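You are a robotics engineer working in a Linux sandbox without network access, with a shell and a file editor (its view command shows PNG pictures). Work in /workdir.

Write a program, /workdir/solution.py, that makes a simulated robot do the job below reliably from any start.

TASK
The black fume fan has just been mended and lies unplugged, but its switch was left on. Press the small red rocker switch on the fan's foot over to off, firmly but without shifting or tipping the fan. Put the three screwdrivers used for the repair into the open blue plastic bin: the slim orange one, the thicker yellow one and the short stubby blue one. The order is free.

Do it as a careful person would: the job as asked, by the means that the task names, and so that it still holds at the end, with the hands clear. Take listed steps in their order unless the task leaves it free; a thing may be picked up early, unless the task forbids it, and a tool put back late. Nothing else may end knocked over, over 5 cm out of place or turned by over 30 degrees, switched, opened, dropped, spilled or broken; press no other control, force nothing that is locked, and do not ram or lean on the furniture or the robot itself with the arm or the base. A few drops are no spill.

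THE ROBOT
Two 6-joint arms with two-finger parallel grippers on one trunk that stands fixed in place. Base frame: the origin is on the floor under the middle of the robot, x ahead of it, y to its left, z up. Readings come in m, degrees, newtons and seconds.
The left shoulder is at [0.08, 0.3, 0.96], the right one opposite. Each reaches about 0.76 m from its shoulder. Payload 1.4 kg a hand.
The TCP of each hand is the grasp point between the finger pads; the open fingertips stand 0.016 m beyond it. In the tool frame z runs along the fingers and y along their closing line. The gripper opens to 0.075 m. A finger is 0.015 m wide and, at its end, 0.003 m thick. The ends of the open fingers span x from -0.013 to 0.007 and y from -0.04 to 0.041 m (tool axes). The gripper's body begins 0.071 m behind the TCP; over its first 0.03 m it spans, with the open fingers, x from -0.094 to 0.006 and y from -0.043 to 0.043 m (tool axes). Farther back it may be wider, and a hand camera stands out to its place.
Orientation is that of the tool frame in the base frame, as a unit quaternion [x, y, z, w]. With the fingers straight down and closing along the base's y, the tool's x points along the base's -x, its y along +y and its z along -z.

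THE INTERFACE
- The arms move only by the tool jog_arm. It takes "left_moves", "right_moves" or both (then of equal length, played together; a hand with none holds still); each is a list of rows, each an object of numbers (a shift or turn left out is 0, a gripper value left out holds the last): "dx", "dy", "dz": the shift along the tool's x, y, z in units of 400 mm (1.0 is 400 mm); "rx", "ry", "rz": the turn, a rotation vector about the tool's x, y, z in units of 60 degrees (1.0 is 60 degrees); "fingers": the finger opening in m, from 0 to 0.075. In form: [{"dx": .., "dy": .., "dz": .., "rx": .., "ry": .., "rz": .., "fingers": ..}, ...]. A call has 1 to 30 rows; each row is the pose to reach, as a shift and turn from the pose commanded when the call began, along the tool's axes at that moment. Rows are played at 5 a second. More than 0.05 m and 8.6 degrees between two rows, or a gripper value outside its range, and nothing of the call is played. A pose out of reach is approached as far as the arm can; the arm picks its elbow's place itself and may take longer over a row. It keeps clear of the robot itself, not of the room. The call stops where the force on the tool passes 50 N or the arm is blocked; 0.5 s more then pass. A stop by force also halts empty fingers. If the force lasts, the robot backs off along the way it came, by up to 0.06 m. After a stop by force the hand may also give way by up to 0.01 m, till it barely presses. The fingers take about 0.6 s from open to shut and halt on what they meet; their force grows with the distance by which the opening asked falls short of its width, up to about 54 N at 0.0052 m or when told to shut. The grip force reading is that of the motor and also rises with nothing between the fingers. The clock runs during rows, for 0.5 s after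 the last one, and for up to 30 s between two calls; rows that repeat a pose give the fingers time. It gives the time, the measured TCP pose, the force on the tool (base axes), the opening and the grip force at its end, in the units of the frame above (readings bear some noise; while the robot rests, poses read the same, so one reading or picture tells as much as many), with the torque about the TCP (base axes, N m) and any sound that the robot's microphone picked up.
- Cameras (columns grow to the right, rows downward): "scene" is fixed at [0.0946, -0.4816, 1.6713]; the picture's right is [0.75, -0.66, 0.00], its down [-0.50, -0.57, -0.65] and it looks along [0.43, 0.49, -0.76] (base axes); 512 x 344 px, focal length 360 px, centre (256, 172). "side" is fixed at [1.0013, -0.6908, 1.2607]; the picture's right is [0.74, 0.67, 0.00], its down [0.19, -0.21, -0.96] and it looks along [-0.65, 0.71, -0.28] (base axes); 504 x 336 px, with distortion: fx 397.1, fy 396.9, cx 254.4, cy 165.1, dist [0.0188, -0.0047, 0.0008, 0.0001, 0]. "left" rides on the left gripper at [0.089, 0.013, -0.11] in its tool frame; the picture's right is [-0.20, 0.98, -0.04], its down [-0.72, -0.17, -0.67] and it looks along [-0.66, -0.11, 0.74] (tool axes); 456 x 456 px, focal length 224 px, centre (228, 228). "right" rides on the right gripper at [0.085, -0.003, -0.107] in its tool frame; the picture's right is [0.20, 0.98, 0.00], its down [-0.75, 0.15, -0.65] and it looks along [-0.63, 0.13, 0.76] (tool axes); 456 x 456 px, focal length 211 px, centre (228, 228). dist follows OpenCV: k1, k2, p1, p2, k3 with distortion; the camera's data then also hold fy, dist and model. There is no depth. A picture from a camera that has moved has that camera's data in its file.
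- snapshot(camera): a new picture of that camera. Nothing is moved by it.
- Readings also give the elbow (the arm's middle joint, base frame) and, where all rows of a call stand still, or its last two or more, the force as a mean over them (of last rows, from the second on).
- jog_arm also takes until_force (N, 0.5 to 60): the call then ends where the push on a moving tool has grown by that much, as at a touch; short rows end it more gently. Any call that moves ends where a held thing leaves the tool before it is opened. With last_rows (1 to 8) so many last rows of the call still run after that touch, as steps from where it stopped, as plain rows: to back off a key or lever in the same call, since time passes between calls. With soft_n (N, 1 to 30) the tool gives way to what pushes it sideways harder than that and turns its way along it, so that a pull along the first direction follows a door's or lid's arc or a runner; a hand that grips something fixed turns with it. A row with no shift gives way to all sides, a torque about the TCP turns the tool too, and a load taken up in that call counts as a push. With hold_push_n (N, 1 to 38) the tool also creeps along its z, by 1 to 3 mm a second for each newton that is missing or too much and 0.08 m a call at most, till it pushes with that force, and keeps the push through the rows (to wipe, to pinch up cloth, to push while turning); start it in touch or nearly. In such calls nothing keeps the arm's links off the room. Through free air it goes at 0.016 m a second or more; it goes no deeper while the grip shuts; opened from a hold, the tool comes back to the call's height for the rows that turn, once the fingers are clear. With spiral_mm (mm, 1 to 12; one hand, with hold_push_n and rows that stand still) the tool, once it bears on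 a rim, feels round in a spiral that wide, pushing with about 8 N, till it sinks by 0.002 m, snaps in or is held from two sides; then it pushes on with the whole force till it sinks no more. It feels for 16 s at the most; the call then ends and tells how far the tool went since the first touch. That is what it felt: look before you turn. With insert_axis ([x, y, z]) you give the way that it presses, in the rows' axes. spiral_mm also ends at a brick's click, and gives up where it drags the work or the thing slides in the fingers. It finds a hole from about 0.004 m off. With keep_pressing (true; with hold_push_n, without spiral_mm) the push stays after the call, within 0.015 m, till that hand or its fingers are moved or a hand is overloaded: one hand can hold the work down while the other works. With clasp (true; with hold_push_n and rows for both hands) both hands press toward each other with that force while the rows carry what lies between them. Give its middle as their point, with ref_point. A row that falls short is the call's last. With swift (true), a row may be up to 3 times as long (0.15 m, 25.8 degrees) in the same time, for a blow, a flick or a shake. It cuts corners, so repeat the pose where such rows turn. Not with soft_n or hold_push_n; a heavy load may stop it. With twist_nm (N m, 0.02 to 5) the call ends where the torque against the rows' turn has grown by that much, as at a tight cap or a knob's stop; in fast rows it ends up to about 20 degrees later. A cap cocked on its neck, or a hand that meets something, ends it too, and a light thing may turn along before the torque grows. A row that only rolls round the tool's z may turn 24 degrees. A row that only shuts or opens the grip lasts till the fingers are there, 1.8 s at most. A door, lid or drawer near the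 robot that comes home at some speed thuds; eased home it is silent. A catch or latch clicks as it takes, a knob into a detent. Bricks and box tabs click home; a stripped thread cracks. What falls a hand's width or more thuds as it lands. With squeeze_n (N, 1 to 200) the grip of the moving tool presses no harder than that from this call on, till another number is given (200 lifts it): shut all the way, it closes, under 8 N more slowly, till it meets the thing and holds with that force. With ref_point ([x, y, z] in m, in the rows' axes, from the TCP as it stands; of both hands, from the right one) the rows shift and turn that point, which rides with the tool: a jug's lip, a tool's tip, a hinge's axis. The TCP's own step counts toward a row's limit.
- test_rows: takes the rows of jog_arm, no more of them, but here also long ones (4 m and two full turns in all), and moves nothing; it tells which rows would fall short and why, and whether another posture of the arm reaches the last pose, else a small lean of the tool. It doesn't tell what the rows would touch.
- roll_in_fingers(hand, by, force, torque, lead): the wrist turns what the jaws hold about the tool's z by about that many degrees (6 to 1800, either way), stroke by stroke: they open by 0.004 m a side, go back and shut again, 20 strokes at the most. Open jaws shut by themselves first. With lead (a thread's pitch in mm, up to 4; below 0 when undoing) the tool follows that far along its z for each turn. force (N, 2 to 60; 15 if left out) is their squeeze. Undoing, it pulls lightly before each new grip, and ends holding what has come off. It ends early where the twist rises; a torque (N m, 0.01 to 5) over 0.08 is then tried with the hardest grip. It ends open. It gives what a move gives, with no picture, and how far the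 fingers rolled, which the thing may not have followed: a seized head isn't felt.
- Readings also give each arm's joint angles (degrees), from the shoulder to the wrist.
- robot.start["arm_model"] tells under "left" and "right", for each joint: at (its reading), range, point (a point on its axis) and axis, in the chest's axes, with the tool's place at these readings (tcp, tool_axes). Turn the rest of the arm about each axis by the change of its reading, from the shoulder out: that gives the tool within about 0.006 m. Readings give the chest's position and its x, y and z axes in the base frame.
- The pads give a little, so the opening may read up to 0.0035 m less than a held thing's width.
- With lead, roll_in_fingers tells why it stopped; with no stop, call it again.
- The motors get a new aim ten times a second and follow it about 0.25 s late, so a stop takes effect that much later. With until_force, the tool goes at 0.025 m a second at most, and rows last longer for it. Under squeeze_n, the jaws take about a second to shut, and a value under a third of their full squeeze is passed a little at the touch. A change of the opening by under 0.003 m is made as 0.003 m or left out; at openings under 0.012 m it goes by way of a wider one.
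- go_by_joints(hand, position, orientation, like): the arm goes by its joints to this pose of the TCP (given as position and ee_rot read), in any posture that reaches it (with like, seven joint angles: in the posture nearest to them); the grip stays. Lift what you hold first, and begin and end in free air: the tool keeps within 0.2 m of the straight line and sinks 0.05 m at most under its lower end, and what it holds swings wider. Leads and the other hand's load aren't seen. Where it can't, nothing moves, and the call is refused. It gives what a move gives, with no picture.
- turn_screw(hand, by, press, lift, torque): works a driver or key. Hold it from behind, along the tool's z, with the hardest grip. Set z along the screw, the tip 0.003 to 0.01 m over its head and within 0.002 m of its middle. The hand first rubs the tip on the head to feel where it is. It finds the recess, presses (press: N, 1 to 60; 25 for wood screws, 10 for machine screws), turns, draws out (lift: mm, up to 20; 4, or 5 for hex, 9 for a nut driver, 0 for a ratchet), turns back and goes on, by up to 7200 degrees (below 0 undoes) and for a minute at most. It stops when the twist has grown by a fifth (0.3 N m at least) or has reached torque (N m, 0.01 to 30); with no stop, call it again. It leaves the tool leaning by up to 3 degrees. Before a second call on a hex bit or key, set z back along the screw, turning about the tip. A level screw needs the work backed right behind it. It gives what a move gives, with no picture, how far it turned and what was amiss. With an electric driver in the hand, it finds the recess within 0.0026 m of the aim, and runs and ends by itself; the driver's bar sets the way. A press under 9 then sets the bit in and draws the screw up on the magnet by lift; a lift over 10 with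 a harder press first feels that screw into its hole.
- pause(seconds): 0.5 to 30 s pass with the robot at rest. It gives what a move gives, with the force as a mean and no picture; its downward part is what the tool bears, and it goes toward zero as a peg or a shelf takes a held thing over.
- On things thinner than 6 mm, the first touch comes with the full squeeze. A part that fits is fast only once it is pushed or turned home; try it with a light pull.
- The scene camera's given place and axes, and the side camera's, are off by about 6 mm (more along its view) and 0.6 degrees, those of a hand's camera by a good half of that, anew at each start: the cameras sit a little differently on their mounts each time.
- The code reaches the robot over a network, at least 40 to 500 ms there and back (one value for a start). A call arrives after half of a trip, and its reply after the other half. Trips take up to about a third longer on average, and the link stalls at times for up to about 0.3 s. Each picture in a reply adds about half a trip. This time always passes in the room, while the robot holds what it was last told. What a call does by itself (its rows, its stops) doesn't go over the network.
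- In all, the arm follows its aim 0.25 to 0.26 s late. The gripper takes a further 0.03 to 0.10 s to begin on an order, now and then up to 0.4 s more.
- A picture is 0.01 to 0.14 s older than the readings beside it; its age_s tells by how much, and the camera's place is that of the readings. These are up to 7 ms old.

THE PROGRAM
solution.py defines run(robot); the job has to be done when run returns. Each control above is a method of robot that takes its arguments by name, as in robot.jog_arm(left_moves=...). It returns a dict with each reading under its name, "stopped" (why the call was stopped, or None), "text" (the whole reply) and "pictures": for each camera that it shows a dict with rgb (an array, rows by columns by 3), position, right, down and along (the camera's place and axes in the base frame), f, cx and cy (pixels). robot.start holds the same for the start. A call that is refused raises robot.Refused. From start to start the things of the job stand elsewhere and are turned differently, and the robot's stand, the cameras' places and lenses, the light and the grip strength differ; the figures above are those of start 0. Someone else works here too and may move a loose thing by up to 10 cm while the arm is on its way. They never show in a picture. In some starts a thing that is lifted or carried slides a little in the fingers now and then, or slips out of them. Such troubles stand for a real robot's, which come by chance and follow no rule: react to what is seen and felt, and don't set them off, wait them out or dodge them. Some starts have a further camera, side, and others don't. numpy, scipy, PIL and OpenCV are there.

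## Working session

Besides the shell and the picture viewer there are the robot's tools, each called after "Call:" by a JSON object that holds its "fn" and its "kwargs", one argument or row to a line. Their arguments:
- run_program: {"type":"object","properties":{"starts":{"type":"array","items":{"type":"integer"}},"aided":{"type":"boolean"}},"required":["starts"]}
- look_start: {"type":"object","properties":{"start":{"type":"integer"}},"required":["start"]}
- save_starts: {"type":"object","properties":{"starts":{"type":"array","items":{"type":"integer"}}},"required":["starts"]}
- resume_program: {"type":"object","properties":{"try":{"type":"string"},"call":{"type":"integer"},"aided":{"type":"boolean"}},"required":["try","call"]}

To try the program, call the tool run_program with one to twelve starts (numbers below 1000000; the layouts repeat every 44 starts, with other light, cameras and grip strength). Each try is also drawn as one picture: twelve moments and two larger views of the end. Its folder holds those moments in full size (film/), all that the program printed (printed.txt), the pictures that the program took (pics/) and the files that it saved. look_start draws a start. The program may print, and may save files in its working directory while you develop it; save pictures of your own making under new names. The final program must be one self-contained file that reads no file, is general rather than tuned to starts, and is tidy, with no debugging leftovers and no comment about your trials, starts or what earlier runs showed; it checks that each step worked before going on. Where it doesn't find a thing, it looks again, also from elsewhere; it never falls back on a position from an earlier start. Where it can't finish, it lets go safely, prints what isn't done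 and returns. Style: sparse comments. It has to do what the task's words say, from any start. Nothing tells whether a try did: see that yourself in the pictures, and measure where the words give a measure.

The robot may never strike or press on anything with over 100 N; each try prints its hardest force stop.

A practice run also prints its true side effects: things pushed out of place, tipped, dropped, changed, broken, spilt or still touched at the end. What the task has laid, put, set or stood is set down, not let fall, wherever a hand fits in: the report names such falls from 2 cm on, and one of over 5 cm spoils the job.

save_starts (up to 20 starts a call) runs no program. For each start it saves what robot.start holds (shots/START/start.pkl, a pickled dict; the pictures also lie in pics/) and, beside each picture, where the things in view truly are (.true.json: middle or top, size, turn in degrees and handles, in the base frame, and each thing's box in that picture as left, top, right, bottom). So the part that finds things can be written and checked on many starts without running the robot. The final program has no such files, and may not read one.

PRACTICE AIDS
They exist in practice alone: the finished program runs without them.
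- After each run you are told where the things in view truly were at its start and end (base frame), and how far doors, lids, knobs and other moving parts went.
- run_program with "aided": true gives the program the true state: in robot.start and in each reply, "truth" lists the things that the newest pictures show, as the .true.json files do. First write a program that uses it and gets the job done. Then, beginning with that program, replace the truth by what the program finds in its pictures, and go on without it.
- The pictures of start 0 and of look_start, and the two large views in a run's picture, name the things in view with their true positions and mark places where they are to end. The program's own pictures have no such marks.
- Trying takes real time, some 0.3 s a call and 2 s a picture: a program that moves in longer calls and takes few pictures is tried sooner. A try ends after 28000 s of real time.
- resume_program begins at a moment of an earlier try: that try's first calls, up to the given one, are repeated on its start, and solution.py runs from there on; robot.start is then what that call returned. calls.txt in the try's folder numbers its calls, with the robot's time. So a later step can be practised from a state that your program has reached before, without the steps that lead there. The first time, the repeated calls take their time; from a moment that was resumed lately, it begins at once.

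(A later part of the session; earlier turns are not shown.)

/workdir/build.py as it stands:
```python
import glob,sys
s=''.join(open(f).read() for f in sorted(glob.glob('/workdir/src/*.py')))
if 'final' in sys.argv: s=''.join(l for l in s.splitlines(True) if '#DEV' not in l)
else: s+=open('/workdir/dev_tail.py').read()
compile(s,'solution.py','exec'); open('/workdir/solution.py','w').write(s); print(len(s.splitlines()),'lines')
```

Call:
{"fn": "run_program", "kwargs": {
  "starts": [2024,3082,4403,5284,6609,7054,8816,9701,11027,13233],
  "aided": false
}}

```text
start 2024: the program ran to its end; ended at 605 s after 265 calls; force stops 1, the hardest at 50 N; side effects: none; picture: runs/032_start2024/film.png
truly, at the start (base frame, m): fume fan switch middle [0.531, 0.237, 0.863], turned to 12.0 degrees (shut -12.0, open 12.0); fume fan middle [0.563, 0.287, 0.913], turned -85.0 degrees; flat screwdriver middle [0.611, 0.118, 0.843], turned 165.0 degrees; knob bin middle [0.584, -0.298, 0.893], turned 93.0 degrees; stubby screwdriver middle [0.526, 0.014, 0.852], turned 33.0 degrees; cross-head screwdriver middle [0.668, -0.104, 0.851], turned 1.0 degrees; fan rotor middle [0.563, 0.287, 0.92], turned to 0.0 degrees (shut 0.0, open 360.0); fume fan cord middle [0.642, 0.27, 0.877]; fume fan plug middle [0.646, 0.32, 0.856], turned -88.0 degrees; dome knob middle [0.566, -0.301, 0.85], turned 62.0 degrees; skirted knob middle [0.565, -0.264, 0.846], turned 109.0 degrees; barrel knob middle [0.576, -0.331, 0.846], turned 15.0 degrees; barrel knob middle [0.607, -0.295, 0.846], turned -79.0 degrees; skirted knob middle [0.611, -0.331, 0.846], turned -126.0 degrees; dome knob middle [0.613, -0.263, 0.85], turned -32.0 degrees; dome knob middle [0.649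, -0.331, 0.85], turned 93.0 degrees
truly, at the end (base frame, m): fume fan switch middle [0.536, 0.236, 0.863], turned to -12.0 degrees (shut -12.0, open 12.0); fume fan middle [0.566, 0.287, 0.913], turned -83.0 degrees; flat screwdriver middle [0.598, -0.275, 0.858], turned 172.0 degrees; knob bin middle [0.581, -0.297, 0.893], turned 94.0 degrees; stubby screwdriver middle [0.544, -0.326, 0.858], turned 0.0 degrees; cross-head screwdriver middle [0.584, -0.27, 0.848], turned -2.0 degrees; fan rotor middle [0.566, 0.287, 0.92], turned to 0.4 degrees (shut 0.0, open 360.0); dome knob middle [0.563, -0.3, 0.85], turned 63.0 degrees; barrel knob middle [0.574, -0.331, 0.846], turned 16.0 degrees; skirted knob middle [0.565, -0.248, 0.846], turned 104.0 degrees; barrel knob middle [0.603, -0.295, 0.846], turned -78.0 degrees; skirted knob middle [0.609, -0.33, 0.846], turned -125.0 degrees; dome knob middle [0.61, -0.26, 0.85], turned -31.0 degrees; fume fan cord middle [0.645, 0.272, 0.877]; fume fan plug middle [0.648, 0.321, 0.856], turned -88.0 degrees
truly, parts that move: fume fan switch turns from -12 (shut) to 12 (open) degrees: 12 at the start, -12 to 12 on the way, -12 at the end; fan rotor turns from 0 (shut) to 360 (open) degrees: 0 at the start, 0 to 0.4 on the way, 0.4 at the end

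start 3082: the program ran to its end; ended at 351 s after 167 calls; force stops 0; side effects: none; picture: runs/032_start3082/film.png
truly, at the start (base frame, m): fume fan switch middle [0.601, 0.139, 0.754], turned to 12.0 degrees (shut -12.0, open 12.0); fume fan middle [0.631, 0.185, 0.801], turned -87.0 degrees; flat screwdriver middle [0.53, -0.069, 0.735], turned -113.0 degrees; knob bin middle [0.583, -0.291, 0.783], turned 156.0 degrees; stubby screwdriver middle [0.615, -0.01, 0.743], turned -82.0 degrees; cross-head screwdriver middle [0.678, -0.105, 0.741], turned 3.0 degrees; dome knob middle [0.566, -0.25, 0.741], turned 31.0 degrees; barrel knob middle [0.584, -0.211, 0.738], turned -110.0 degrees; barrel knob middle [0.591, -0.27, 0.738], turned -16.0 degrees; dome knob middle [0.577, -0.308, 0.741], turned 125.0 degrees; skirted knob middle [0.607, -0.226, 0.739], turned -157.0 degrees
truly, at the end (base frame, m): fume fan switch middle [0.601, 0.139, 0.754], turned to -12.0 degrees (shut -12.0, open 12.0); fume fan middle [0.631, 0.185, 0.801], turned -87.0 degrees; flat screwdriver middle [0.613, -0.297, 0.745], turned -91.0 degrees; knob bin middle [0.583, -0.291, 0.783], turned 156.0 degrees; stubby screwdriver middle [0.596, -0.331, 0.747], turned 78.0 degrees; cross-head screwdriver middle [0.548, -0.302, 0.747], turned 89.0 degrees
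truly, parts that move: fume fan switch turns from -12 (shut) to 12 (open) degrees: 12 at the start, -12 to 12 on the way, -12 at the end; fan rotor turns from 0 (shut) to 360 (open) degrees: 0 at the start, 0 to 0 on the way, 0 at the end; range dial turns from 0 (shut) to 240 (open) degrees: 0 at the start, 0 to 0 on the way, 0 at the end

start 4403: the program ran to its end; ended at 524 s after 245 calls; force stops 0; side effects: flat screwdriver was let fall 2 cm into its place; picture: runs/032_start4403/film.png
truly, at the start (base frame, m): fume fan middle [0.606, 0.204, 0.87], turned -101.0 degrees; flat screwdriver middle [0.734, 0.055, 0.805], turned 58.0 degrees; knob bin middle [0.548, -0.244, 0.856], turned -179.0 degrees; stubby screwdriver middle [0.51, -0.003, 0.813], turned 112.0 degrees; cross-head screwdriver middle [0.673, -0.08, 0.812], turned 0.0 degrees; skirted knob middle [0.513, -0.261, 0.809], turned -163.0 degrees; dome knob middle [0.514, -0.215, 0.811], turned 56.0 degrees; dome knob middle [0.55, -0.261, 0.811], turned 150.0 degrees; barrel knob middle [0.546, -0.222, 0.808], turned 9.0 degrees; barrel knob middle [0.514, -0.174, 0.808], turned -85.0 degrees; barrel knob middle [0.581, -0.253, 0.808], turned 103.0 degrees; skirted knob middle [0.543, -0.178, 0.809], turned -132.0 degrees; fan rotor middle [0.606, 0.204, 0.876], turned to 0.0 degrees (shut 0.0, open 360.0); fume fan cord middle [0.649, 0.297, 0.822]; fume fan plug middle [0.655, 0.336, 0.816], turned -88.0 degrees; roll of copper tape middle [0.766, 0.198, 0.823], turned -90.0 degrees
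truly, at the end (base frame, m): fume fan switch middle [0.565, 0.163, 0.824], turned to -12.0 degrees (shut -12.0, open 12.0); fume fan middle [0.606, 0.204, 0.87], turned -101.0 degrees; flat screwdriver middle [0.526, -0.234, 0.809], turned 87.0 degrees; knob bin middle [0.548, -0.244, 0.856], turned -179.0 degrees; stubby screwdriver middle [0.557, -0.286, 0.817], turned 89.0 degrees; cross-head screwdriver middle [0.598, -0.233, 0.816], turned 83.0 degrees; skirted knob middle [0.499, -0.261, 0.809], turned -163.0 degrees; dome knob middle [0.514, -0.215, 0.811], turned 56.0 degrees; dome knob middle [0.547, -0.263, 0.811], turned 150.0 degrees; barrel knob middle [0.514, -0.174, 0.808], turned -85.0 degrees; barrel knob middle [0.546, -0.222, 0.808], turned 9.0 degrees; barrel knob middle [0.573, -0.251, 0.808], turned 105.0 degrees; fan rotor middle [0.606, 0.204, 0.876], turned to 0.0 degrees (shut 0.0, open 360.0); skirted knob middle [0.543, -0.178, 0.809], turned -132.0 degrees
truly, parts that move: fan rotor turns from 0 (shut) to 360 (open) degrees: 0 at the start, 0 to 0 on the way, 0 at the end; fume fan switch turns from -12 (shut) to 12 (open) degrees: 12 at the start, -12 to 12 on the way, -12 at the end; range dial turns from 0 (shut) to 240 (open) degrees: 0 at the start, 0 to 0 on the way, 0 at the end; zero knob turns from -120 (shut) to 120 (open) degrees: 0 at the start, 0 to 0 on the way, 0 at the end

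start 5284: the program ran to its end; ended at 478 s after 224 calls; force stops 0; side effects: none; picture: runs/032_start5284/film.png
truly, at the start (base frame, m): fume fan switch middle [0.556, 0.147, 0.799], turned to 12.0 degrees (shut -12.0, open 12.0); fume fan middle [0.593, 0.195, 0.848], turned -92.0 degrees; flat screwdriver middle [0.452, 0.058, 0.779], turned 84.0 degrees; knob bin middle [0.47, -0.37, 0.829], turned -14.0 degrees; stubby screwdriver middle [0.619, 0.071, 0.787], turned -20.0 degrees; cross-head screwdriver middle [0.612, -0.1, 0.782], turned -2.0 degrees; barrel knob middle [0.44, -0.353, 0.782], turned -92.0 degrees; skirted knob middle [0.431, -0.385, 0.782], turned 127.0 degrees; dome knob middle [0.419, -0.42, 0.784], turned -14.0 degrees; dome knob middle [0.472, -0.352, 0.784], turned -45.0 degrees; barrel knob middle [0.465, -0.391, 0.782], turned 174.0 degrees; fan rotor middle [0.593, 0.195, 0.854], turned to -0.0 degrees (shut 0.0, open 360.0); skirted knob middle [0.457, -0.435, 0.782], turned 33.0 degrees; fume fan plug middle [0.615, 0.318, 0.793], turned -92.0 degrees; skirted knob middle [0.507, -0.363, 0.782], turned 2.0 degrees; dome knob middle [0.494, -0.406, 0.784], turned -139.0 degrees
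truly, at the end (base frame, m): fume fan switch middle [0.557, 0.147, 0.799], turned to -12.0 degrees (shut -12.0, open 12.0); fume fan middle [0.593, 0.195, 0.848], turned -92.0 degrees; flat screwdriver middle [0.492, -0.379, 0.783], turned 69.0 degrees; knob bin middle [0.47, -0.37, 0.829], turned -14.0 degrees; stubby screwdriver middle [0.491, -0.331, 0.789], turned -93.0 degrees; cross-head screwdriver middle [0.445, -0.363, 0.789], turned -99.0 degrees; barrel knob middle [0.418, -0.367, 0.782], turned -91.0 degrees; dome knob middle [0.419, -0.42, 0.784], turned -14.0 degrees; skirted knob middle [0.431, -0.388, 0.782], turned 127.0 degrees; skirted knob middle [0.438, -0.432, 0.782], turned 30.0 degrees; barrel knob middle [0.464, -0.39, 0.782], turned 174.0 degrees; dome knob middle [0.472, -0.352, 0.784], turned -44.0 degrees; barrel knob middle [0.49, -0.45, 0.782], turned 79.0 degrees; dome knob middle [0.505, -0.41, 0.784], turned -139.0 degrees; skirted knob middle [0.513, -0.365, 0.782], turned 3.0 degrees; fan rotor middle [0.593, 0.195, 0.854], turned to -0.0 degrees (shut 0.0, open 360.0)
truly, parts that move: fume fan switch turns from -12 (shut) to 12 (open) degrees: 12 at the start, -12 to 12 on the way, -12 at the end; fan rotor turns from 0 (shut) to 360 (open) degrees: -0 at the start, -0 to -0 on the way, -0 at the end; range dial turns from 0 (shut) to 240 (open) degrees: 0 at the start, 0 to 0 on the way, 0 at the end

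start 6609: the program ran to its end; ended at 430 s after 207 calls; force stops 0; side effects: none; picture: runs/032_start6609/film.png
truly, at the start (base frame, m): fume fan middle [0.58, 0.203, 0.835], turned -94.0 degrees; flat screwdriver middle [0.572, -0.037, 0.771], turned -71.0 degrees; knob bin middle [0.638, -0.344, 0.821], turned -156.0 degrees; stubby screwdriver middle [0.649, 0.021, 0.78], turned 176.0 degrees; cross-head screwdriver middle [0.708, -0.075, 0.777], turned 6.0 degrees; fan rotor middle [0.579, 0.203, 0.841], turned to 0.0 degrees (shut 0.0, open 360.0); barrel knob middle [0.578, -0.29, 0.774], turned -62.0 degrees; dome knob middle [0.596, -0.329, 0.777], turned 79.0 degrees; skirted knob middle [0.606, -0.282, 0.775], turned -109.0 degrees; skirted knob middle [0.613, -0.373, 0.775], turned -140.0 degrees; fume fan cord middle [0.636, 0.264, 0.79]; barrel knob middle [0.627, -0.324, 0.774], turned 32.0 degrees; fume fan plug middle [0.641, 0.348, 0.784], turned -72.0 degrees; dome knob middle [0.645, -0.271, 0.777], turned -156.0 degrees; dome knob middle [0.647, -0.36, 0.777], turned 173.0 degrees; skirted knob middle [0.658, -0.307, 0.775], turned -15.0 degrees
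truly, at the end (base frame, m): fume fan middle [0.58, 0.203, 0.835], turned -94.0 degrees; flat screwdriver middle [0.649, -0.345, 0.8], turned -74.0 degrees; knob bin middle [0.638, -0.344, 0.821], turned -156.0 degrees; stubby screwdriver middle [0.668, -0.377, 0.784], turned 110.0 degrees; cross-head screwdriver middle [0.659, -0.326, 0.783], turned -56.0 degrees; barrel knob middle [0.567, -0.292, 0.774], turned -64.0 degrees
truly, parts that move: fan rotor turns from 0 (shut) to 360 (open) degrees: 0 at the start, 0 to 0 on the way, -0 at the end; fume fan switch turns from -12 (shut) to 12 (open) degrees: 12 at the start, -12 to 12 on the way, -12 at the end; range dial turns from 0 (shut) to 240 (open) degrees: 0 at the start, 0 to 0 on the way, 0 at the end

start 7054: the program ran to its end; ended at 671 s after 299 calls; force stops 0; side effects: none; picture: runs/032_start7054/film.png
truly, at the start (base frame, m): fume fan switch middle [0.604, 0.163, 0.801], turned to 12.0 degrees (shut -12.0, open 12.0); fume fan middle [0.636, 0.208, 0.846], turned -90.0 degrees; flat screwdriver middle [0.682, 0.037, 0.784], turned -116.0 degrees; knob bin middle [0.592, -0.279, 0.833], turned 2.0 degrees; stubby screwdriver middle [0.538, -0.023, 0.791], turned 25.0 degrees; cross-head screwdriver middle [0.699, -0.079, 0.79], turned 4.0 degrees; skirted knob middle [0.559, -0.305, 0.787], turned 143.0 degrees; dome knob middle [0.558, -0.341, 0.789], turned 2.0 degrees; barrel knob middle [0.56, -0.27, 0.787], turned -76.0 degrees; dome knob middle [0.59, -0.261, 0.789], turned -29.0 degrees; barrel knob middle [0.594, -0.301, 0.787], turned -170.0 degrees; skirted knob middle [0.598, -0.346, 0.787], turned 49.0 degrees; dome knob middle [0.625,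 -0.308, 0.789], turned -123.0 degrees; skirted knob middle [0.626, -0.261, 0.787], turned 18.0 degrees; barrel knob middle [0.626, -0.35, 0.787], turned 96.0 degrees; fan rotor middle [0.636, 0.208, 0.852], turned to 0.0 degrees (shut 0.0, open 360.0)
truly, at the end (base frame, m): fume fan switch middle [0.605, 0.163, 0.801], turned to -12.0 degrees (shut -12.0, open 12.0); fume fan middle [0.636, 0.208, 0.846], turned -90.0 degrees; flat screwdriver middle [0.7, 0.031, 0.784], turned -114.0 degrees; knob bin middle [0.592, -0.279, 0.833], turned 2.0 degrees; stubby screwdriver middle [0.612, -0.226, 0.798], turned -78.0 degrees; cross-head screwdriver middle [0.605, -0.295, 0.799], turned -83.0 degrees; dome knob middle [0.558, -0.341, 0.789], turned 2.0 degrees; skirted knob middle [0.559, -0.305, 0.787], turned 143.0 degrees; barrel knob middle [0.56, -0.27, 0.787], turned -76.0 degrees; skirted knob middle [0.597, -0.346, 0.787], turned 49.0 degrees; barrel knob middle [0.594, -0.301, 0.787], turned -170.0 degrees
truly, parts that move: fume fan switch turns from -12 (shut) to 12 (open) degrees: 12 at the start, -12 to 12 on the way, -12 at the end; fan rotor turns from 0 (shut) to 360 (open) degrees: 0 at the start, 0 to 0 on the way, 0 at the end
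Not done: put the orange screwdriver into the bin (the orange screwdriver is not in sight).

start 8816: the program ran to its end; ended at 939 s after 398 calls; force stops 0; side effects: none; picture: runs/032_start8816/film.png
truly, at the start (base frame, m): fume fan middle [0.638, 0.216, 0.921], turned -89.0 degrees; flat screwdriver middle [0.656, 0.0, 0.853], turned 169.0 degrees; knob bin middle [0.551, -0.341, 0.906], turned -107.0 degrees; stubby screwdriver middle [0.515, 0.117, 0.862], turned -165.0 degrees; cross-head screwdriver middle [0.693, -0.068, 0.86], turned 2.0 degrees; barrel knob middle [0.468, -0.352, 0.857], turned -13.0 degrees; skirted knob middle [0.482, -0.324, 0.857], turned -60.0 degrees; dome knob middle [0.5, -0.285, 0.86], turned -107.0 degrees; dome knob middle [0.511, -0.365, 0.86], turned 128.0 degrees; barrel knob middle [0.528, -0.335, 0.857], turned 81.0 degrees; skirted knob middle [0.536, -0.299, 0.857], turned 34.0 degrees; fan rotor middle [0.638, 0.216, 0.928], turned to 0.0 degrees (shut 0.0, open 360.0); fume fan plug middle [0.658, 0.354, 0.865], turned -81.0 degrees; fume fan cord middle [0.659, 0.309, 0.879]; barrel knob middle [0.57, -0.311, 0.857], turned 175.0 degrees; dome knob middle [0.569, -0.344, 0.86], turned -138.0 degrees
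truly, at the end (base frame, m): fume fan switch middle [0.605, 0.163, 0.873], turned to -12.0 degrees (shut -12.0, open 12.0); fume fan middle [0.638, 0.216, 0.921], turned -89.0 degrees; flat screwdriver middle [0.559, -0.321, 0.857], turned 164.0 degrees; knob bin middle [0.55, -0.341, 0.906], turned -107.0 degrees; stubby screwdriver middle [0.577, -0.372, 0.865], turned 147.0 degrees; cross-head screwdriver middle [0.542, -0.146, 0.86], turned -69.0 degrees; barrel knob middle [0.467, -0.352, 0.857], turned -13.0 degrees; skirted knob middle [0.481, -0.324, 0.857], turned -60.0 degrees; dome knob middle [0.499, -0.285, 0.86], turned -107.0 degrees; dome knob middle [0.51, -0.365, 0.86], turned 128.0 degrees; barrel knob middle [0.527, -0.335, 0.857], turned 81.0 degrees; skirted knob middle [0.535, -0.298, 0.857], turned 34.0 degrees; dome knob middle [0.568, -0.344, 0.86], turned -138.0 degrees; barrel knob middle [0.572, -0.294, 0.857], turned -179.0 degrees; fan rotor middle [0.638, 0.216, 0.928], turned to -0.0 degrees (shut 0.0, open 360.0)
truly, parts that move: fan rotor turns from 0 (shut) to 360 (open) degrees: 0 at the start, 0 to 0 on the way, -0 at the end; fume fan switch turns from -12 (shut) to 12 (open) degrees: 12 at the start, -12 to 12 on the way, -12 at the end; range dial turns from 0 (shut) to 240 (open) degrees: 0 at the start, 0 to 0 on the way, 0 at the end
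Not done: put the yellow screwdriver into the bin (the yellow screwdriver is not in sight).

start 9701: the program ran to its end; ended at 427 s after 200 calls; force stops 0; side effects: none; picture: runs/032_start9701/film.png
truly, at the start (base frame, m): fume fan switch middle [0.625, 0.212, 0.768], turned to 12.0 degrees (shut -12.0, open 12.0); fume fan middle [0.654, 0.26, 0.813], turned -86.0 degrees; flat screwdriver middle [0.5, 0.032, 0.751], turned -124.0 degrees; knob bin middle [0.613, -0.277, 0.796], turned 7.0 degrees; stubby screwdriver middle [0.663, 0.132, 0.76], turned -19.0 degrees; cross-head screwdriver middle [0.703, -0.032, 0.757], turned 4.0 degrees; skirted knob middle [0.583, -0.305, 0.754], turned 148.0 degrees; barrel knob middle [0.58, -0.271, 0.753], turned -71.0 degrees; dome knob middle [0.585, -0.343, 0.756], turned 7.0 degrees; dome knob middle [0.609, -0.259, 0.756], turned -24.0 degrees; barrel knob middle [0.616, -0.299, 0.753], turned -165.0 degrees; skirted knob middle [0.624, -0.344, 0.754], turned 54.0 degrees; fan rotor middle [0.654, 0.26, 0.819], turned to 0.0 degrees (shut 0.0, open 360.0); dome knob middle [0.648, -0.303, 0.756], turned -118.0 degrees; skirted knob middle [0.644, -0.256, 0.754], turned 23.0 degrees; fume fan plug middle [0.663, 0.38, 0.764], turned -86.0 degrees
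truly, at the end (base frame, m): fume fan switch middle [0.626, 0.212, 0.768], turned to -12.0 degrees (shut -12.0, open 12.0); fume fan middle [0.654, 0.26, 0.813], turned -86.0 degrees; flat screwdriver middle [0.618, -0.284, 0.767], turned 124.0 degrees; knob bin middle [0.611, -0.276, 0.796], turned 8.0 degrees; stubby screwdriver middle [0.631, -0.237, 0.763], turned -90.0 degrees; cross-head screwdriver middle [0.615, -0.252, 0.763], turned -54.0 degrees
truly, parts that move: fume fan switch turns from -12 (shut) to 12 (open) degrees: 12 at the start, -12 to 12 on the way, -12 at the end; fan rotor turns from 0 (shut) to 360 (open) degrees: 0 at the start, 0 to 0 on the way, 0 at the end

start 11027: the program ran to its end; ended at 481 s after 197 calls; force stops 0; side effects: none; picture: runs/032_start11027/film.png
truly, at the start (base frame, m): fume fan switch middle [0.566, 0.112, 0.882], turned to 12.0 degrees (shut -12.0, open 12.0); fume fan middle [0.594, 0.164, 0.928], turned -85.0 degrees; flat screwdriver middle [0.486, -0.079, 0.864], turned 106.0 degrees; knob bin middle [0.526, -0.41, 0.917], turned 102.0 degrees; stubby screwdriver middle [0.566, 0.025, 0.873], turned -176.0 degrees; cross-head screwdriver middle [0.624, -0.107, 0.871], turned -2.0 degrees; fume fan plug middle [0.587, 0.29, 0.873], turned -75.0 degrees; skirted knob middle [0.504, -0.38, 0.868], turned 118.0 degrees; dome knob middle [0.51, -0.416, 0.872], turned 71.0 degrees; fume fan cord middle [0.632, 0.252, 0.909]; fan rotor middle [0.594, 0.164, 0.934], turned to 0.0 degrees (shut 0.0, open 360.0); dome knob middle [0.548, -0.373, 0.872], turned -23.0 degrees; barrel knob middle [0.524, -0.444, 0.868], turned 24.0 degrees; barrel knob middle [0.547, -0.405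, 0.868], turned -70.0 degrees; skirted knob middle [0.557, -0.439, 0.868], turned -117.0 degrees; barrel knob middle [0.589, -0.365, 0.868], turned -164.0 degrees
truly, at the end (base frame, m): fume fan switch middle [0.567, 0.112, 0.882], turned to -12.0 degrees (shut -12.0, open 12.0); fume fan middle [0.594, 0.164, 0.928], turned -85.0 degrees; flat screwdriver middle [0.531, -0.437, 0.884], turned 18.0 degrees; knob bin middle [0.526, -0.41, 0.917], turned 102.0 degrees; stubby screwdriver middle [0.571, -0.4, 0.889], turned -170.0 degrees; cross-head screwdriver middle [0.531, -0.392, 0.875], turned 11.0 degrees; skirted knob middle [0.508, -0.371, 0.868], turned 130.0 degrees; dome knob middle [0.516, -0.426, 0.872], turned 79.0 degrees; barrel knob middle [0.527, -0.451, 0.868], turned 22.0 degrees; dome knob middle [0.548, -0.372, 0.872], turned -24.0 degrees; barrel knob middle [0.547, -0.405, 0.868], turned -70.0 degrees; skirted knob middle [0.557, -0.439, 0.868], turned -117.0 degrees; barrel knob middle [0.589, -0.365, 0.868], turned -164.0 degrees; fume fan plug middle [0.587, 0.29, 0.873], turned -75.0 degrees; dome knob middle [0.592, -0.434, 0.872], turned 102.0 degrees; fan rotor middle [0.594, 0.164, 0.934], turned to 0.0 degrees (shut 0.0, open 360.0)
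truly, parts that move: fume fan switch turns from -12 (shut) to 12 (open) degrees: 12 at the start, -12 to 12 on the way, -12 at the end; fan rotor turns from 0 (shut) to 360 (open) degrees: 0 at the start, 0 to 0 on the way, 0 at the end

start 13233: the program ran to its end; ended at 475 s after 218 calls; force stops 0; side effects: none; picture: runs/032_start13233/film.png
truly, at the start (base frame, m): fume fan switch middle [0.539, 0.127, 0.878], turned to 12.0 degrees (shut -12.0, open 12.0); fume fan middle [0.573, 0.174, 0.925], turned -89.0 degrees; flat screwdriver middle [0.416, 0.063, 0.86], turned 93.0 degrees; knob bin middle [0.483, -0.319, 0.912], turned 155.0 degrees; stubby screwdriver middle [0.572, -0.027, 0.87], turned 171.0 degrees; cross-head screwdriver middle [0.603, -0.128, 0.868], turned 1.0 degrees; barrel knob middle [0.485, -0.239, 0.863], turned -111.0 degrees; fume fan plug middle [0.59, 0.297, 0.873], turned -89.0 degrees; barrel knob middle [0.492, -0.298, 0.863], turned -17.0 degrees; dome knob middle [0.477, -0.336, 0.866], turned 124.0 degrees; skirted knob middle [0.509, -0.255, 0.864], turned -158.0 degrees; fan rotor middle [0.572, 0.174, 0.931], turned to -0.0 degrees (shut 0.0, open 360.0); fume fan cord middle [0.615, 0.234, 0.897]; barrel knob middle [0.508, -0.341, 0.863], turned 77.0 degrees; skirted knob middle [0.525, -0.31, 0.864], turned -64.0 degrees; dome knob middle [0.543, -0.277, 0.866], turned 155.0 degrees
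truly, at the end (base frame, m): fume fan switch middle [0.54, 0.127, 0.878], turned to -12.0 degrees (shut -12.0, open 12.0); fume fan middle [0.573, 0.174, 0.925], turned -89.0 degrees; flat screwdriver middle [0.514, -0.316, 0.87], turned -106.0 degrees; knob bin middle [0.483, -0.321, 0.912], turned 155.0 degrees; stubby screwdriver middle [0.48, -0.379, 0.873], turned 67.0 degrees; cross-head screwdriver middle [0.462, -0.313, 0.871], turned 63.0 degrees; dome knob middle [0.48, -0.34, 0.866], turned 119.0 degrees; barrel knob middle [0.49, -0.3, 0.863], turned -17.0 degrees; barrel knob middle [0.508, -0.343, 0.863], turned 77.0 degrees; skirted knob middle [0.54, -0.317, 0.864], turned -64.0 degrees; dome knob middle [0.543, -0.28, 0.866], turned 155.0 degrees; fume fan plug middle [0.59, 0.297, 0.873], turned -89.0 degrees; fan rotor middle [0.572, 0.174, 0.931], turned to -0.0 degrees (shut 0.0, open 360.0); fume fan cord middle [0.615, 0.234, 0.897]
truly, parts that move: fume fan switch turns from -12 (shut) to 12 (open) degrees: 12 at the start, -12 to 12 on the way, -12 at the end; fan rotor turns from 0 (shut) to 360 (open) degrees: -0 at the start, -0 to -0 on the way, -0 at the end; range dial turns from 0 (shut) to 240 (open) degrees: 0 at the start, 0 to 0 on the way, 0 at the end
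```

```bash
cd /workdir && cat > seq.py <<'EOF'
import cv2,glob,sys,os,numpy as np
d,lo,hi=sys.argv[1].replace('_','_start'),int(sys.argv[2]),int(sys.argv[3]); w=int(sys.argv[4]) if len(sys.argv)>4 else 200
ims=[]
for f in sorted(glob.glob(f'runs/{d}/pics/*.png')):
    b=os.path.basename(f)
    if lo<=int(b[:3])<=hi and ('left' in b or 'right' in b):
        im=cv2.resize(cv2.imread(f),(w,w),interpolation=cv2.INTER_AREA); cv2.putText(im,b[:5],(3,w-6),0,.5,(255,255,255),2); ims.append(im)
c=max(1,1800//w); c=min(c,len(ims))
while len(ims)%c: ims.append(ims[0]*0)
cv2.imwrite('v/a.png',np.vstack([np.hstack(ims[i:i+c]) for i in range(0,len(ims),c)])); print(len(ims))
EOF
for s in 7054 8816; do ls runs/032_start$s/pics/*.png | xargs -n1 basename | sed -E 's/_(.).*/\1/' | tr '\n' ' '; echo; done; python seq.py 032_7054 45 400 180
```

```text
000l 000r 000s 000s 002l 003r 004s 005s 007l 008r 011l 013l 016l 017r 019r 022r 026l 029l 033l 043l 048r 052r 056r 060r 067r 076r 084r 088r 092r 095r 111r 115r 118r 122r 131r 139r 154r 157r 161l 165l 170l 178r 180r 182r 184r 185s 186s 187l 189r 192r 194r 196r 198r 199s 200s 201l 204l 206l 209l 211l 212s 213s 216r 220r 223r 225r 227r 229r 230s 231s 232l 235l 237l 239l 242l 243s 244s 247r 249r 252r 254r 256r 257s 258s 259l 262l 264l 266l 268l 269s 270s 273r 276r 280r 282r 284r 286r 287s 288s 289l 292l 294l 296l 298l 299s 300s 303r 306r 310r 312r 314r 316r 317s 318s 319l 322l 324l 326l 328l 329s 330s 333r 336r 
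000l 000r 000s 000s 002l 003r 004s 005s 007l 008r 011l 014l 017l 018r 020r 023r 027l 030l 037l 046l 056l 059l 064r 068r 072r 074r 077r 079r 081r 082s 083s 084l 087r 091r 099r 108r 110r 114r 117r 131r 134r 137r 141r 148r 164r 168r 171r 174r 176r 178r 179s 180s 181l 184r 188r 191r 193r 196r 198r 199s 200s 201l 203r 208r 216r 225r 227r 229r 231r 232s 233s 234l 236r 241r 248r 256r 258r 260r 262r 263s 264s 265l 267r 271r 275r 277r 279r 281r 282s 283s 284l 287l 289l 291l 294l 295s 296s 300l 304l 313l 317r 319r 321r 323r 324s 325s 326l 329l 331l 333l 335l 336s 337s 340r 343r 346r 350r 357r 363r 376r 379r 382r 385r 387r 389r 390s 391s 392l 395l 397l 399l 401l 402s 403s 406r 409r 412r 414r 416r 419r 420s 421s 422l 425l 427l 429l 431l 432s 433s 436r 439r 
90
```

View /workdir/v/a.png

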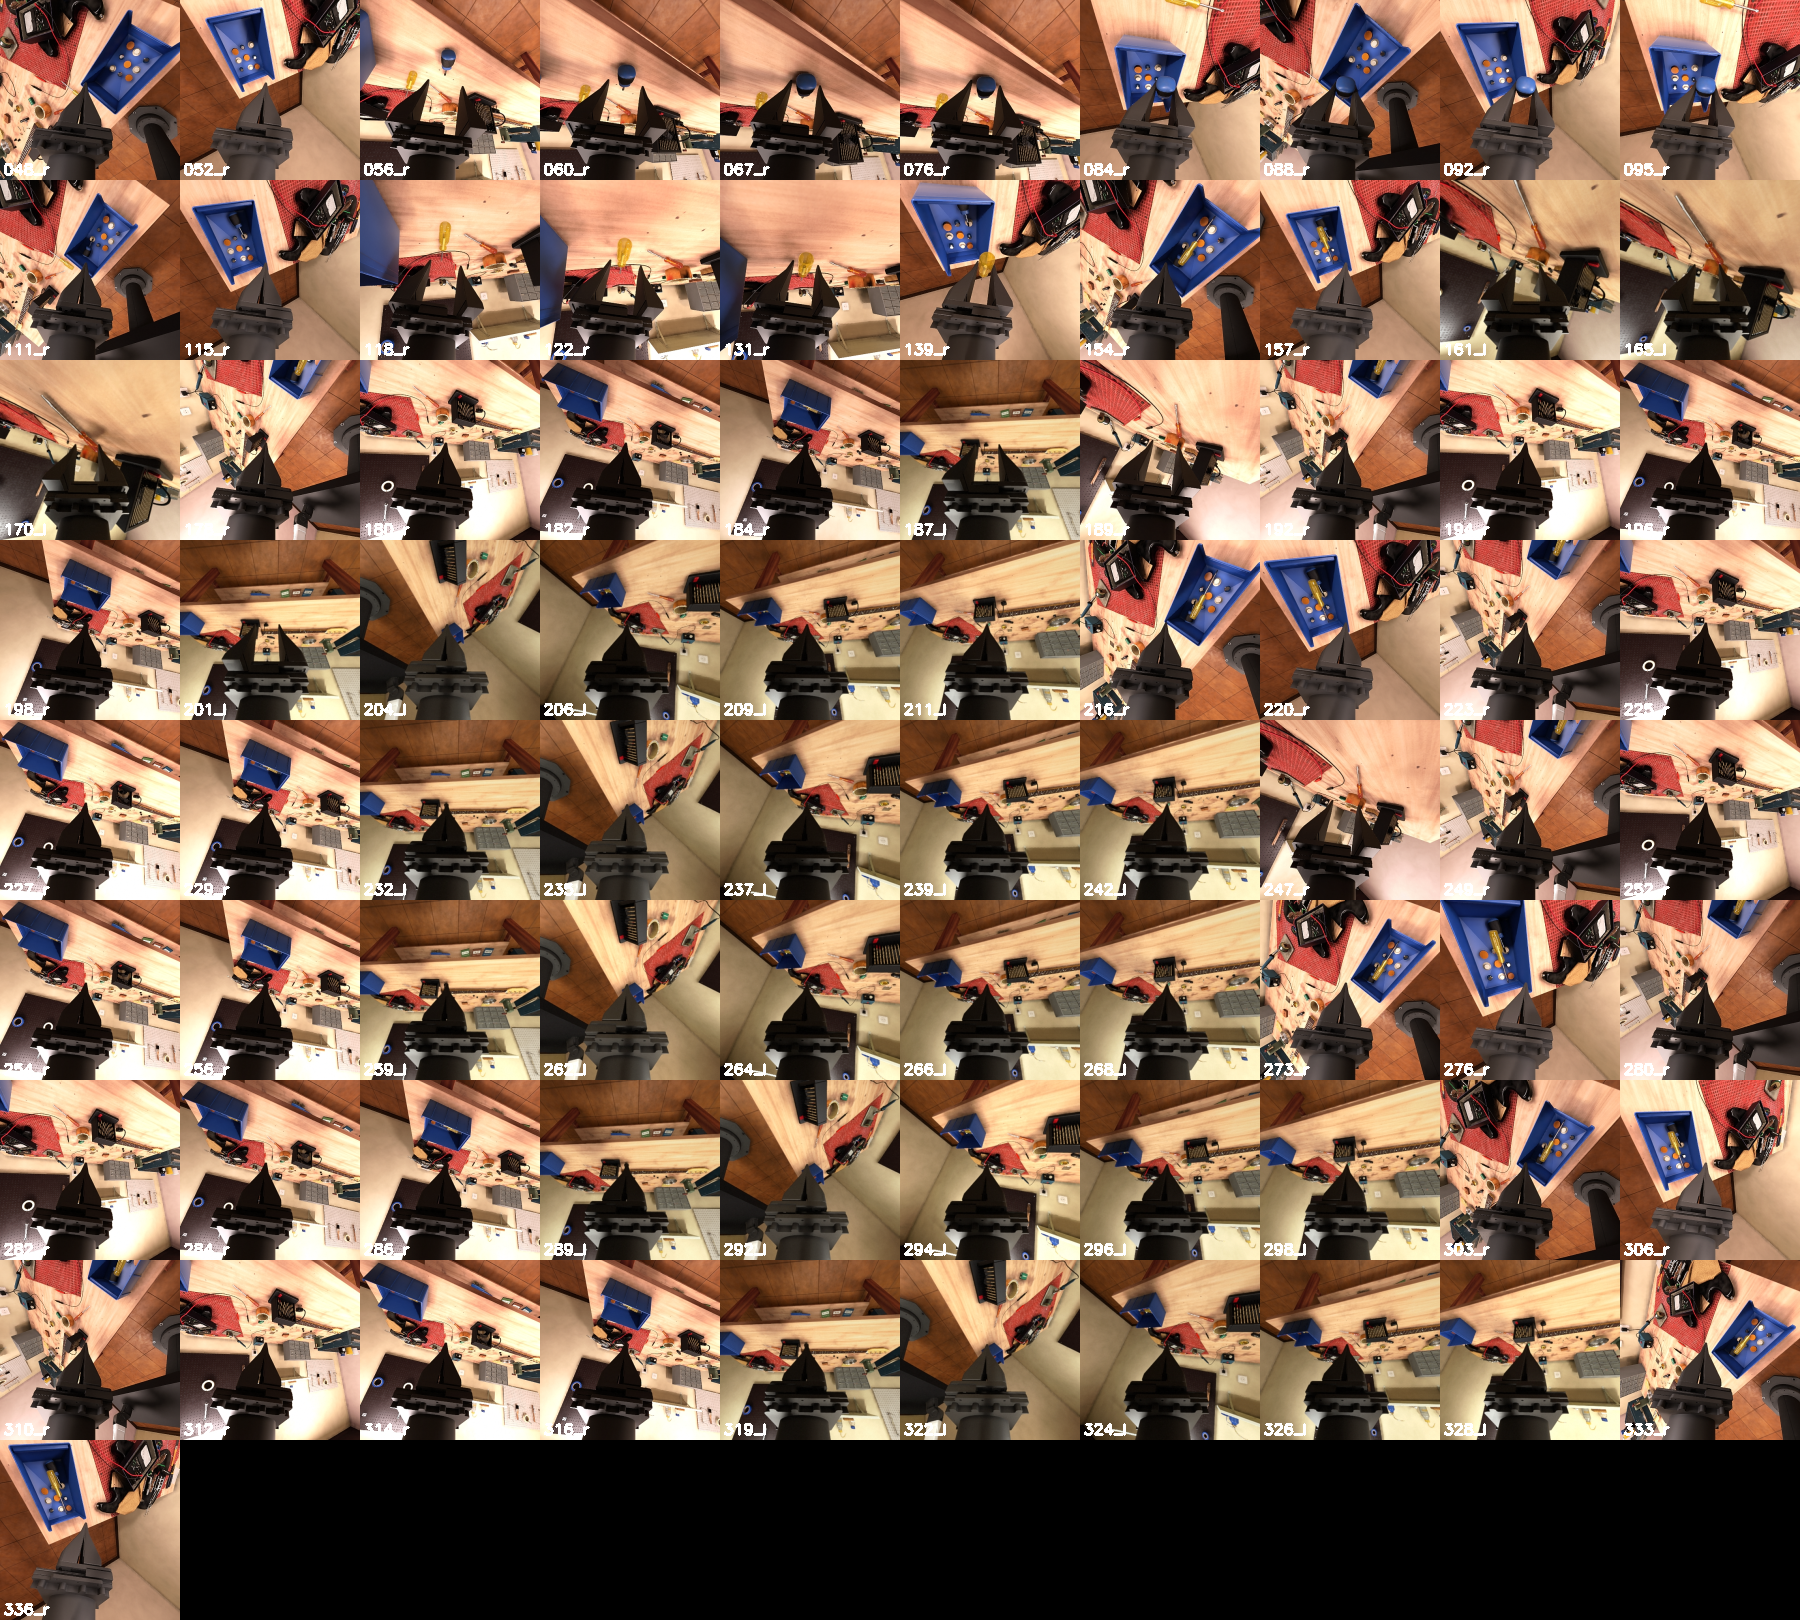

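```bash
cd /workdir && sed -n 19,122p src/b_views.py; sed -n 1,24p src/e_find.py; sed -n 160,260p src/e_find.py; sed -n 1,68p src/d_world.py
```

```text
    """One picture with the best known pose of its camera."""

    def __init__(self, picture):
        self.f, self.centre = picture["f"], np.array([picture["cx"], picture["cy"]]) - 0.5
        self.rgb = np.ascontiguousarray(picture["rgb"], dtype=np.uint8)
        if picture.get("dist") is not None:
            ideal = np.array([[self.f, 0, self.centre[0]], [0, self.f, self.centre[1]], [0, 0, 1]])
            lens = ideal.copy()
            lens[1, 1] = picture.get("fy", self.f)
            self.rgb = cv2.undistort(self.rgb, lens, np.array(picture["dist"], float), None, ideal)
        self.eye = np.array(picture["position"], float)
        self.axes = Rot.from_matrix(np.array([picture[k] for k in ("right", "down", "along")], float).T).as_matrix()
        self.hidden = np.zeros(self.rgb.shape[:2], np.uint8)
        self.log = np.log(cv2.GaussianBlur(self.rgb.astype(np.float32), (0, 0), 0.6) + 10)
        self.arm = self.joints = None

    def project(self, points):
        X = (points - self.eye) @ self.axes
        return X[..., :2] / np.maximum(X[..., 2:], 0.004) * self.f + self.centre

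    def rays(self, pixels):
        flat = (np.asarray(pixels, float) - self.centre) / self.f
        return unit(np.concatenate([flat, np.ones_like(flat[..., :1])], -1)) @ self.axes.T

    def at_height(self, pixels, z):
        rays = self.rays(pixels)
        return self.eye + rays * ((z - self.eye[2]) / np.minimum(rays[..., 2], -1e-3))[..., None]

    def sample(self, image, points):
        u, v = np.moveaxis(self.project(points), -1, 0)
        if image.ndim == 2:
            return ndimage.map_coordinates(image, [v, u], output=float, order=1, mode="nearest")
        return np.stack([ndimage.map_coordinates(image[..., k], [v, u], output=float, order=1, mode="nearest")
                         for k in range(image.shape[2])], -1)

    def shows(self, points):
        uv = self.project(points)
        inside = ((uv > 1) & (uv < np.array(self.hidden.shape[::-1]) - 2)).all(-1)
        return inside & ((points - self.eye) @ self.axes[:, 2] > 0.02) & (self.sample(self.hidden, points) < 0.5)

    def outline(self, parts, grow=0):
        mask = np.zeros_like(self.hidden)
        for points in parts:
            if ((points - self.eye) @ self.axes[:, 2]).max() > 0.02:
                cv2.fillConvexPoly(mask, cv2.convexHull(np.rint(self.project(points)).astype(np.int32)), 1)
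        return cv2.dilate(mask, disc(grow))

    def hide(self, spheres):
        centres, radii = spheres
        depths = (centres - self.eye) @ self.axes[:, 2]
        for pixel, depth, radius in zip(np.rint(self.project(centres)).astype(int).tolist(), depths, radii):
            if depth > 0.1:
                cv2.circle(self.hidden, pixel, int(self.f * (radius + 0.02) / depth), 1, -1)

    def without(self, parts):
        """A copy in which these solids hide what they cover."""
        other = copy.copy(self)
        other.hidden = self.hidden | self.outline(parts, 2)
        return other

    def ride(self, arm, joints, opening):
        """Tie a hand camera's picture to its arm, and mask the gripper."""
        self.arm, self.joints, self.opening = arm, joints, opening
        self.eye, self.axes = arm.camera_pose(joints)
        self.tcp, self.tool = arm.real.pose(joints)
        self.hidden = self.outline([carried(self.tcp, self.tool, part) for part in hand_parts(opening)], 4)

    def classify(self, height):
        """Rate each pixel for the colours of the job, against the bench's own colour in this picture."""
        red, green, blue = np.moveaxis(self.log, -1, 0)
        tone = np.dstack([red - green, green - blue, self.log.max(-1)])
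        spots = grid(np.arange(0.45, 0.8, 0.01), np.arange(-0.45, 0.45, 0.01), [height])
        seen = self.sample(tone, spots[self.shows(spots)])
        wood = seen[((seen > (-0.1, 0.05, 4.5)) & (seen < (0.42, 0.75, 6))).all(-1)]
        usual = np.median(np.vstack([wood] + [(0.15, 0.3, 5.3)] * 10), 0).astype(np.float32)
        redder, yellower, lighter = np.moveaxis(tone - usual, -1, 0)
        self.colours = {
            "blue": ramp(0.6 * (blue - green) - 0.4 * yellower, 0.13, 0.25) * ramp(redder, 0.2, 0.05),
            "dark": ramp(lighter, -0.4, -0.8) * ramp(redder, 0.4, 0.2),
            "red": ramp(redder, 0.3, 0.7),
            "yellow": ramp(yellower, 0.1, 0.35) * ramp(redder, 0.38, 0.22) * ramp(lighter, -1.2, -0.8),
            "orange": (ramp(redder, 0.12, 0.33) * ramp(redder - 0.3 * yellower, 1.1, 0.75)
                       * ramp(yellower, -0.35, -0.15)),
            "stubby": ramp(lighter + 1.5 * (redder + yellower), -0.6, -1.05),
            "wood": ramp(np.hypot(redder, 0.7 * yellower), 0.2, 0.13) * ramp(lighter, -0.9, -0.6),
        }
        self.colours["stubby"] = np.maximum(self.colours["stubby"], self.colours["blue"])


def disc(radius):
    return cv2.getStructuringElement(cv2.MORPH_ELLIPSE, (2 * radius + 1,) * 2)


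def blobs(mask, least=1):
    """Pixel lists (column, row) of a mask's connected parts, largest first."""
    _, labels, stats, _ = cv2.connectedComponentsWithStats(mask.astype(np.uint8))
    order = 1 + np.argsort(-stats[1:, 4])
    return [np.argwhere(labels == k)[:, ::-1] for k in order[:40] if stats[k, 4] >= least]


def signed_distance(mask):
    mask = mask.astype(np.uint8)
    inside, outside = (cv2.distanceTransform(m, cv2.DIST_L2, 5) for m in (mask, 1 - mask))
    return cv2.GaussianBlur(np.clip(np.where(mask, 0.5 - inside, outside - 0.5), -500, 500), (0, 0), 0.8)


# ---------------------------------------------------------------- finding things

CELL = 0.004
XS, YS = np.arange(0.28, 0.92, CELL), np.arange(-0.62, 0.62, CELL)
BOX_EDGES = np.array([(i, j) for i, j in combinations(range(8), 2) if i ^ j in (1, 2, 4)])


def plane(z):
    return grid(XS, YS, [z]).reshape(len(XS), len(YS), 3)


def agreement(views, colour, points):
    """The share of the views that see this colour at each point."""
    seen = np.array([view.shows(points) for view in views])
    return (seen * [view.sample(view.colours[colour], points) for view in views]).sum(0) / (seen.sum(0) + 0.5)


def peaks(score, count, apart):
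    tops = np.argwhere((score == ndimage.maximum_filter(score, int(apart / CELL))) & (score > 0.05))
    return [tuple(top) for top in tops[np.argsort(-score[tuple(tops.T)])[:count]]]


# Test marks round a handle's outline: the slice, the angle from the shaft's way, and the gap to the outline.
MARKS = np.vstack([grid(range(7), rad([-90, 90]), (-0.006, -0.002, 0.002, 0.006)),
                   grid([0], rad([145, 180, 215]), (-0.008, -0.003, 0.003, 0.01)),
                   grid([6], rad([-35, 35]), (-0.003, 0.003, 0.01))])


def handle_match(views, driver, surround=1):
    """How much better the handle's outline holds its colour than the ground around it does, from -1 to 1."""
    kind, axis = driver.kind, driver.axis[..., None, :]
    radii, (own, angle, gap) = np.array(kind.radii), MARKS.T
    own, ends = own.astype(int), 0.007 / kind.length
    centres = driver.at(np.linspace(ends, kind.collar - ends, 7))

    def stretched(v, factor):  # along the axis, so that the handle's slices become spheres
        return v + (factor - 1) * axis * (v * axis).sum(-1, keepdims=True)

    held = seen = wanted = 0
    for view in views:
        sight = stretched(centres - view.eye, radii[0] / 0.007)
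        rays, depths = unit(sight), norm(sight)
        side = unit(np.cross(rays, axis))
        ahead = np.cross(side, rays)
        outward = np.cos(angle)[:, None] * ahead[..., own, :] + np.sin(angle)[:, None] * side[..., own, :]
        marks = sight[..., own, :] + outward * (radii[own] + gap)[:, None]
        apart = np.sqrt(np.abs(2 - 2 * unit(marks) @ np.swapaxes(rays, -1, -2))) * depths[..., None, :] - radii
        useful = (gap < 0) | (apart.min(-1) > 0.5 * gap)
        points = view.eye + stretched(marks, 0.007 / radii[0])
        shown = useful & view.shows(points)
        held, seen, wanted = held + shown * view.sample(view.colours[kind.name], points), seen + shown, wanted | useful
    colour = held / np.maximum(seen, 1)
    within, around = (colour @ part / np.maximum((seen > 0) @ part, 0.7 * (wanted @ part))
                      for part in (1.0 * (gap < 0), 1.0 * (gap > 0)))
    return within - surround * around


def shaft_match(view, driver):
    """How clearly a thin line runs along the shaft, from 0 to 1."""
    side = unit(np.cross(driver.axis, driver.handle - view.eye))[..., None, :]
    shaft = driver.at(np.linspace(0.62, 0.96, 10))
    lanes = np.array([shaft + offset * side for offset in (-0.006, -0.001, 0.001, 0.006)])
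    left, *middle, right = view.sample(view.log, lanes)
    ridge = np.minimum(norm(middle - left), norm(middle - right)) - 0.5 * norm(left - right)
    shown = view.shows(lanes).all(0)
    return np.where(shown, np.tanh(np.maximum(ridge, 0) / 0.3).mean(0), 0.3).mean(-1)


def fit_driver(views, guess, shift, swing, lift=0, trusted=False):
    """The screwdriver near a guess that best fits the views; a trusted guess is changed as little as may be."""
    kind = guess.kind

    def driver(dx, dy, dz, swung, length):
        return Driver.lying(kind, guess.handle + vector(dx, dy, dz), bearing(guess.axis) + swung, length)

    def cost(dx, dy, dz, swung, length):
        tried = driver(dx, dy, dz, swung, length)
        oddness = (dx ** 2 + dy ** 2) / 0.04 ** 2 + (dz / 0.05) ** 2 if trusted else (dz / 0.03) ** 2
        shaft = np.mean([shaft_match(view, tried) for view in views], 0)
        return oddness + 2 * (length / kind.length - 1) ** 2 - handle_match(views, tried) - 0.3 * shaft

    lengths = (guess.length, guess.length) if trusted else (0.9 * kind.length, 1.1 * kind.length)
    return driver(*search(cost, [(-shift, shift)] * 2 + [(-lift, lift), (-swing, swing), lengths], 150, 10)[0])


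def sits_as_gripped(view, held):
    """Whether the hand's own picture still shows the handle where the fingers took it."""
    return handle_match([view], held.carried(view.tcp, view.tool), surround=0) > 0.55


def driver_candidates(views, bench, kind):
    """What looks like a screwdriver of this kind on the bench, each with a score."""
    views = [view.without(bench.solids()) for view in views]
    points = plane(bench.height + kind.radius)
    colour = agreement(views, kind.name, points)
    spots = ndimage.gaussian_filter(colour, 0.008 / CELL) - ndimage.gaussian_filter(colour, 0.03 / CELL)
    if kind.name == "stubby":
        spots *= ramp(ndimage.gaussian_filter(agreement(views, "blue", points), 0.012 / CELL), 0.03, 0.12)
    found = []
    for peak in peaks(spots * bench.extent, 5, 0.06):
        near = sorted((view for view in views if view.shows(points[peak][None])[0]),
                      key=lambda view: norm(view.eye - points[peak]) / view.f)[:5]
        if len(near) > 1:
            first = fit_driver(near, Driver.lying(kind, points[peak], 0, kind.length), 0.012, np.pi)
            for yaw in bearing(first.axis) + np.array([0, np.pi]):
                driver = fit_driver(near, Driver.lying(kind, first.handle, yaw, kind.length), 0.025, rad(25), 0.005)
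                found.append((likeness(near, driver), driver))
    return found


def likeness(views, driver):
    """How well handle and shaft fit when each picture may be off by a little, from 0 to 1."""
    shifts = grid(*[np.linspace(-0.006, 0.006, 7)] * 2, rad([-3, 0, 3]))
    handles, yaws = driver.handle + shifts * (1, 1, 0), bearing(driver.axis) + shifts[:, 2]
    tried = Driver.lying(driver.kind, handles, yaws, driver.length)
    score = np.mean([(0.7 * handle_match([view], tried) + 0.3 * shaft_match(view, tried)).max() for view in views])
    if driver.kind.name == "stubby":
        ends = tried.at([0, 0.1, 0.5, 0.6])
        score *= ramp(np.mean([view.sample(view.colours["blue"], ends) for view in views]), -0.2, 0.2)
    return score


def on_map(image, points):


# ---------------------------------------------------------------- what is on the bench

SHAFT_RADIUS, KNOB_RADIUS = 0.003, 0.012
BIN_FLOOR, BIN_LEDGE, BIN_FRONT = 0.004, 0.005, 0.6


@dataclass(frozen=True)
class Kind:
    """A screwdriver's usual length, the radii along its handle, and shares of the length from the butt."""
    name: str
    length: float
    radii: tuple
    collar: float
    grip: tuple

    @property
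    def radius(self):
        return max(self.radii)

    def width(self, share):
        return 2 * np.interp(share, np.linspace(0.007 / self.length, self.collar, 7), self.radii, right=SHAFT_RADIUS)


KINDS = (Kind("stubby", 0.089, (0.0165, 0.0165, 0.0165, 0.0155, 0.014, 0.012, 0.0125), 0.58, (0.22, 0.28)),
         Kind("yellow", 0.163, (0.011, 0.013, 0.013, 0.0125, 0.0115, 0.009, 0.0095), 0.54, (0.15, 0.31)),
         Kind("orange", 0.156, (0.0085, 0.0095, 0.009, 0.008, 0.007, 0.0055, 0.007), 0.57, (0.15, 0.33)))


@dataclass
class Driver:
    """A screwdriver's butt and the way it points; both may be arrays of candidates."""
    kind: Kind
    butt: np.ndarray
    axis: np.ndarray
    length: float

    @classmethod
    def lying(cls, kind, handle, yaw, length):
        return cls(kind, handle - level(yaw) * np.asarray(length / 4)[..., None], level(yaw), length)

    def at(self, shares):
        return self.butt[..., None, :] + self.axis[..., None, :] * np.multiply.outer(self.length, shares)[..., None]

    @property
    def handle(self):
        return self.at([0.25])[..., 0, :]

    def spheres(self):
        """Seven spheres for the handle and five for the shaft."""
        kind = self.kind
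        handle = np.linspace(kind.radii[0] / kind.length, kind.collar - kind.radii[-1] / kind.length, 7)
        return self.at(np.r_[handle, np.linspace(0.64, 1, 5)]), np.array(kind.radii + (SHAFT_RADIUS,) * 5)

    def carried(self, p, R):
        return Driver(self.kind, p + np.einsum("...ij,...j->...i", R, self.butt),
                      np.einsum("...ij,...j->...i", R, self.axis), self.length)

    def relative(self, p, R):
        return Driver(self.kind, self.butt - p, self.axis, self.length).carried(0, np.swapaxes(R, -1, -2))

    def between_fingers(self):
        """In the tool frame: as the shutting fingers centre and straighten it."""
        gripped = -self.butt @ self.axis
        axis = unit(self.axis * (1, 0, 1))
        return Driver(self.kind, (self.butt + gripped * self.axis) * (1, 0, 1) - gripped * axis, axis, self.length)
```

```bash
cd /workdir && python build.py && python - <<'EOF'
import cv2,glob,numpy as np
ns=[137,141,148,164,168,171,174,184,188,203,208,216,236,241,248,267,271,277,300,304,313,346,350,357,363,376,379,382,385,389]
ims=[]
for n in ns:
    im=cv2.resize(cv2.imread(glob.glob(f'runs/032_start8816/pics/{n:03d}_*.png')[0])[:340,58:398],(200,200),interpolation=cv2.INTER_AREA); cv2.putText(im,str(n),(3,194),0,.5,(255,255,255),2); ims.append(im)
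cv2.imwrite('v/a.png',np.vstack([np.hstack(ims[i:i+10]) for i in range(0,30,10)]))
EOF
```

```text
1799 lines
```

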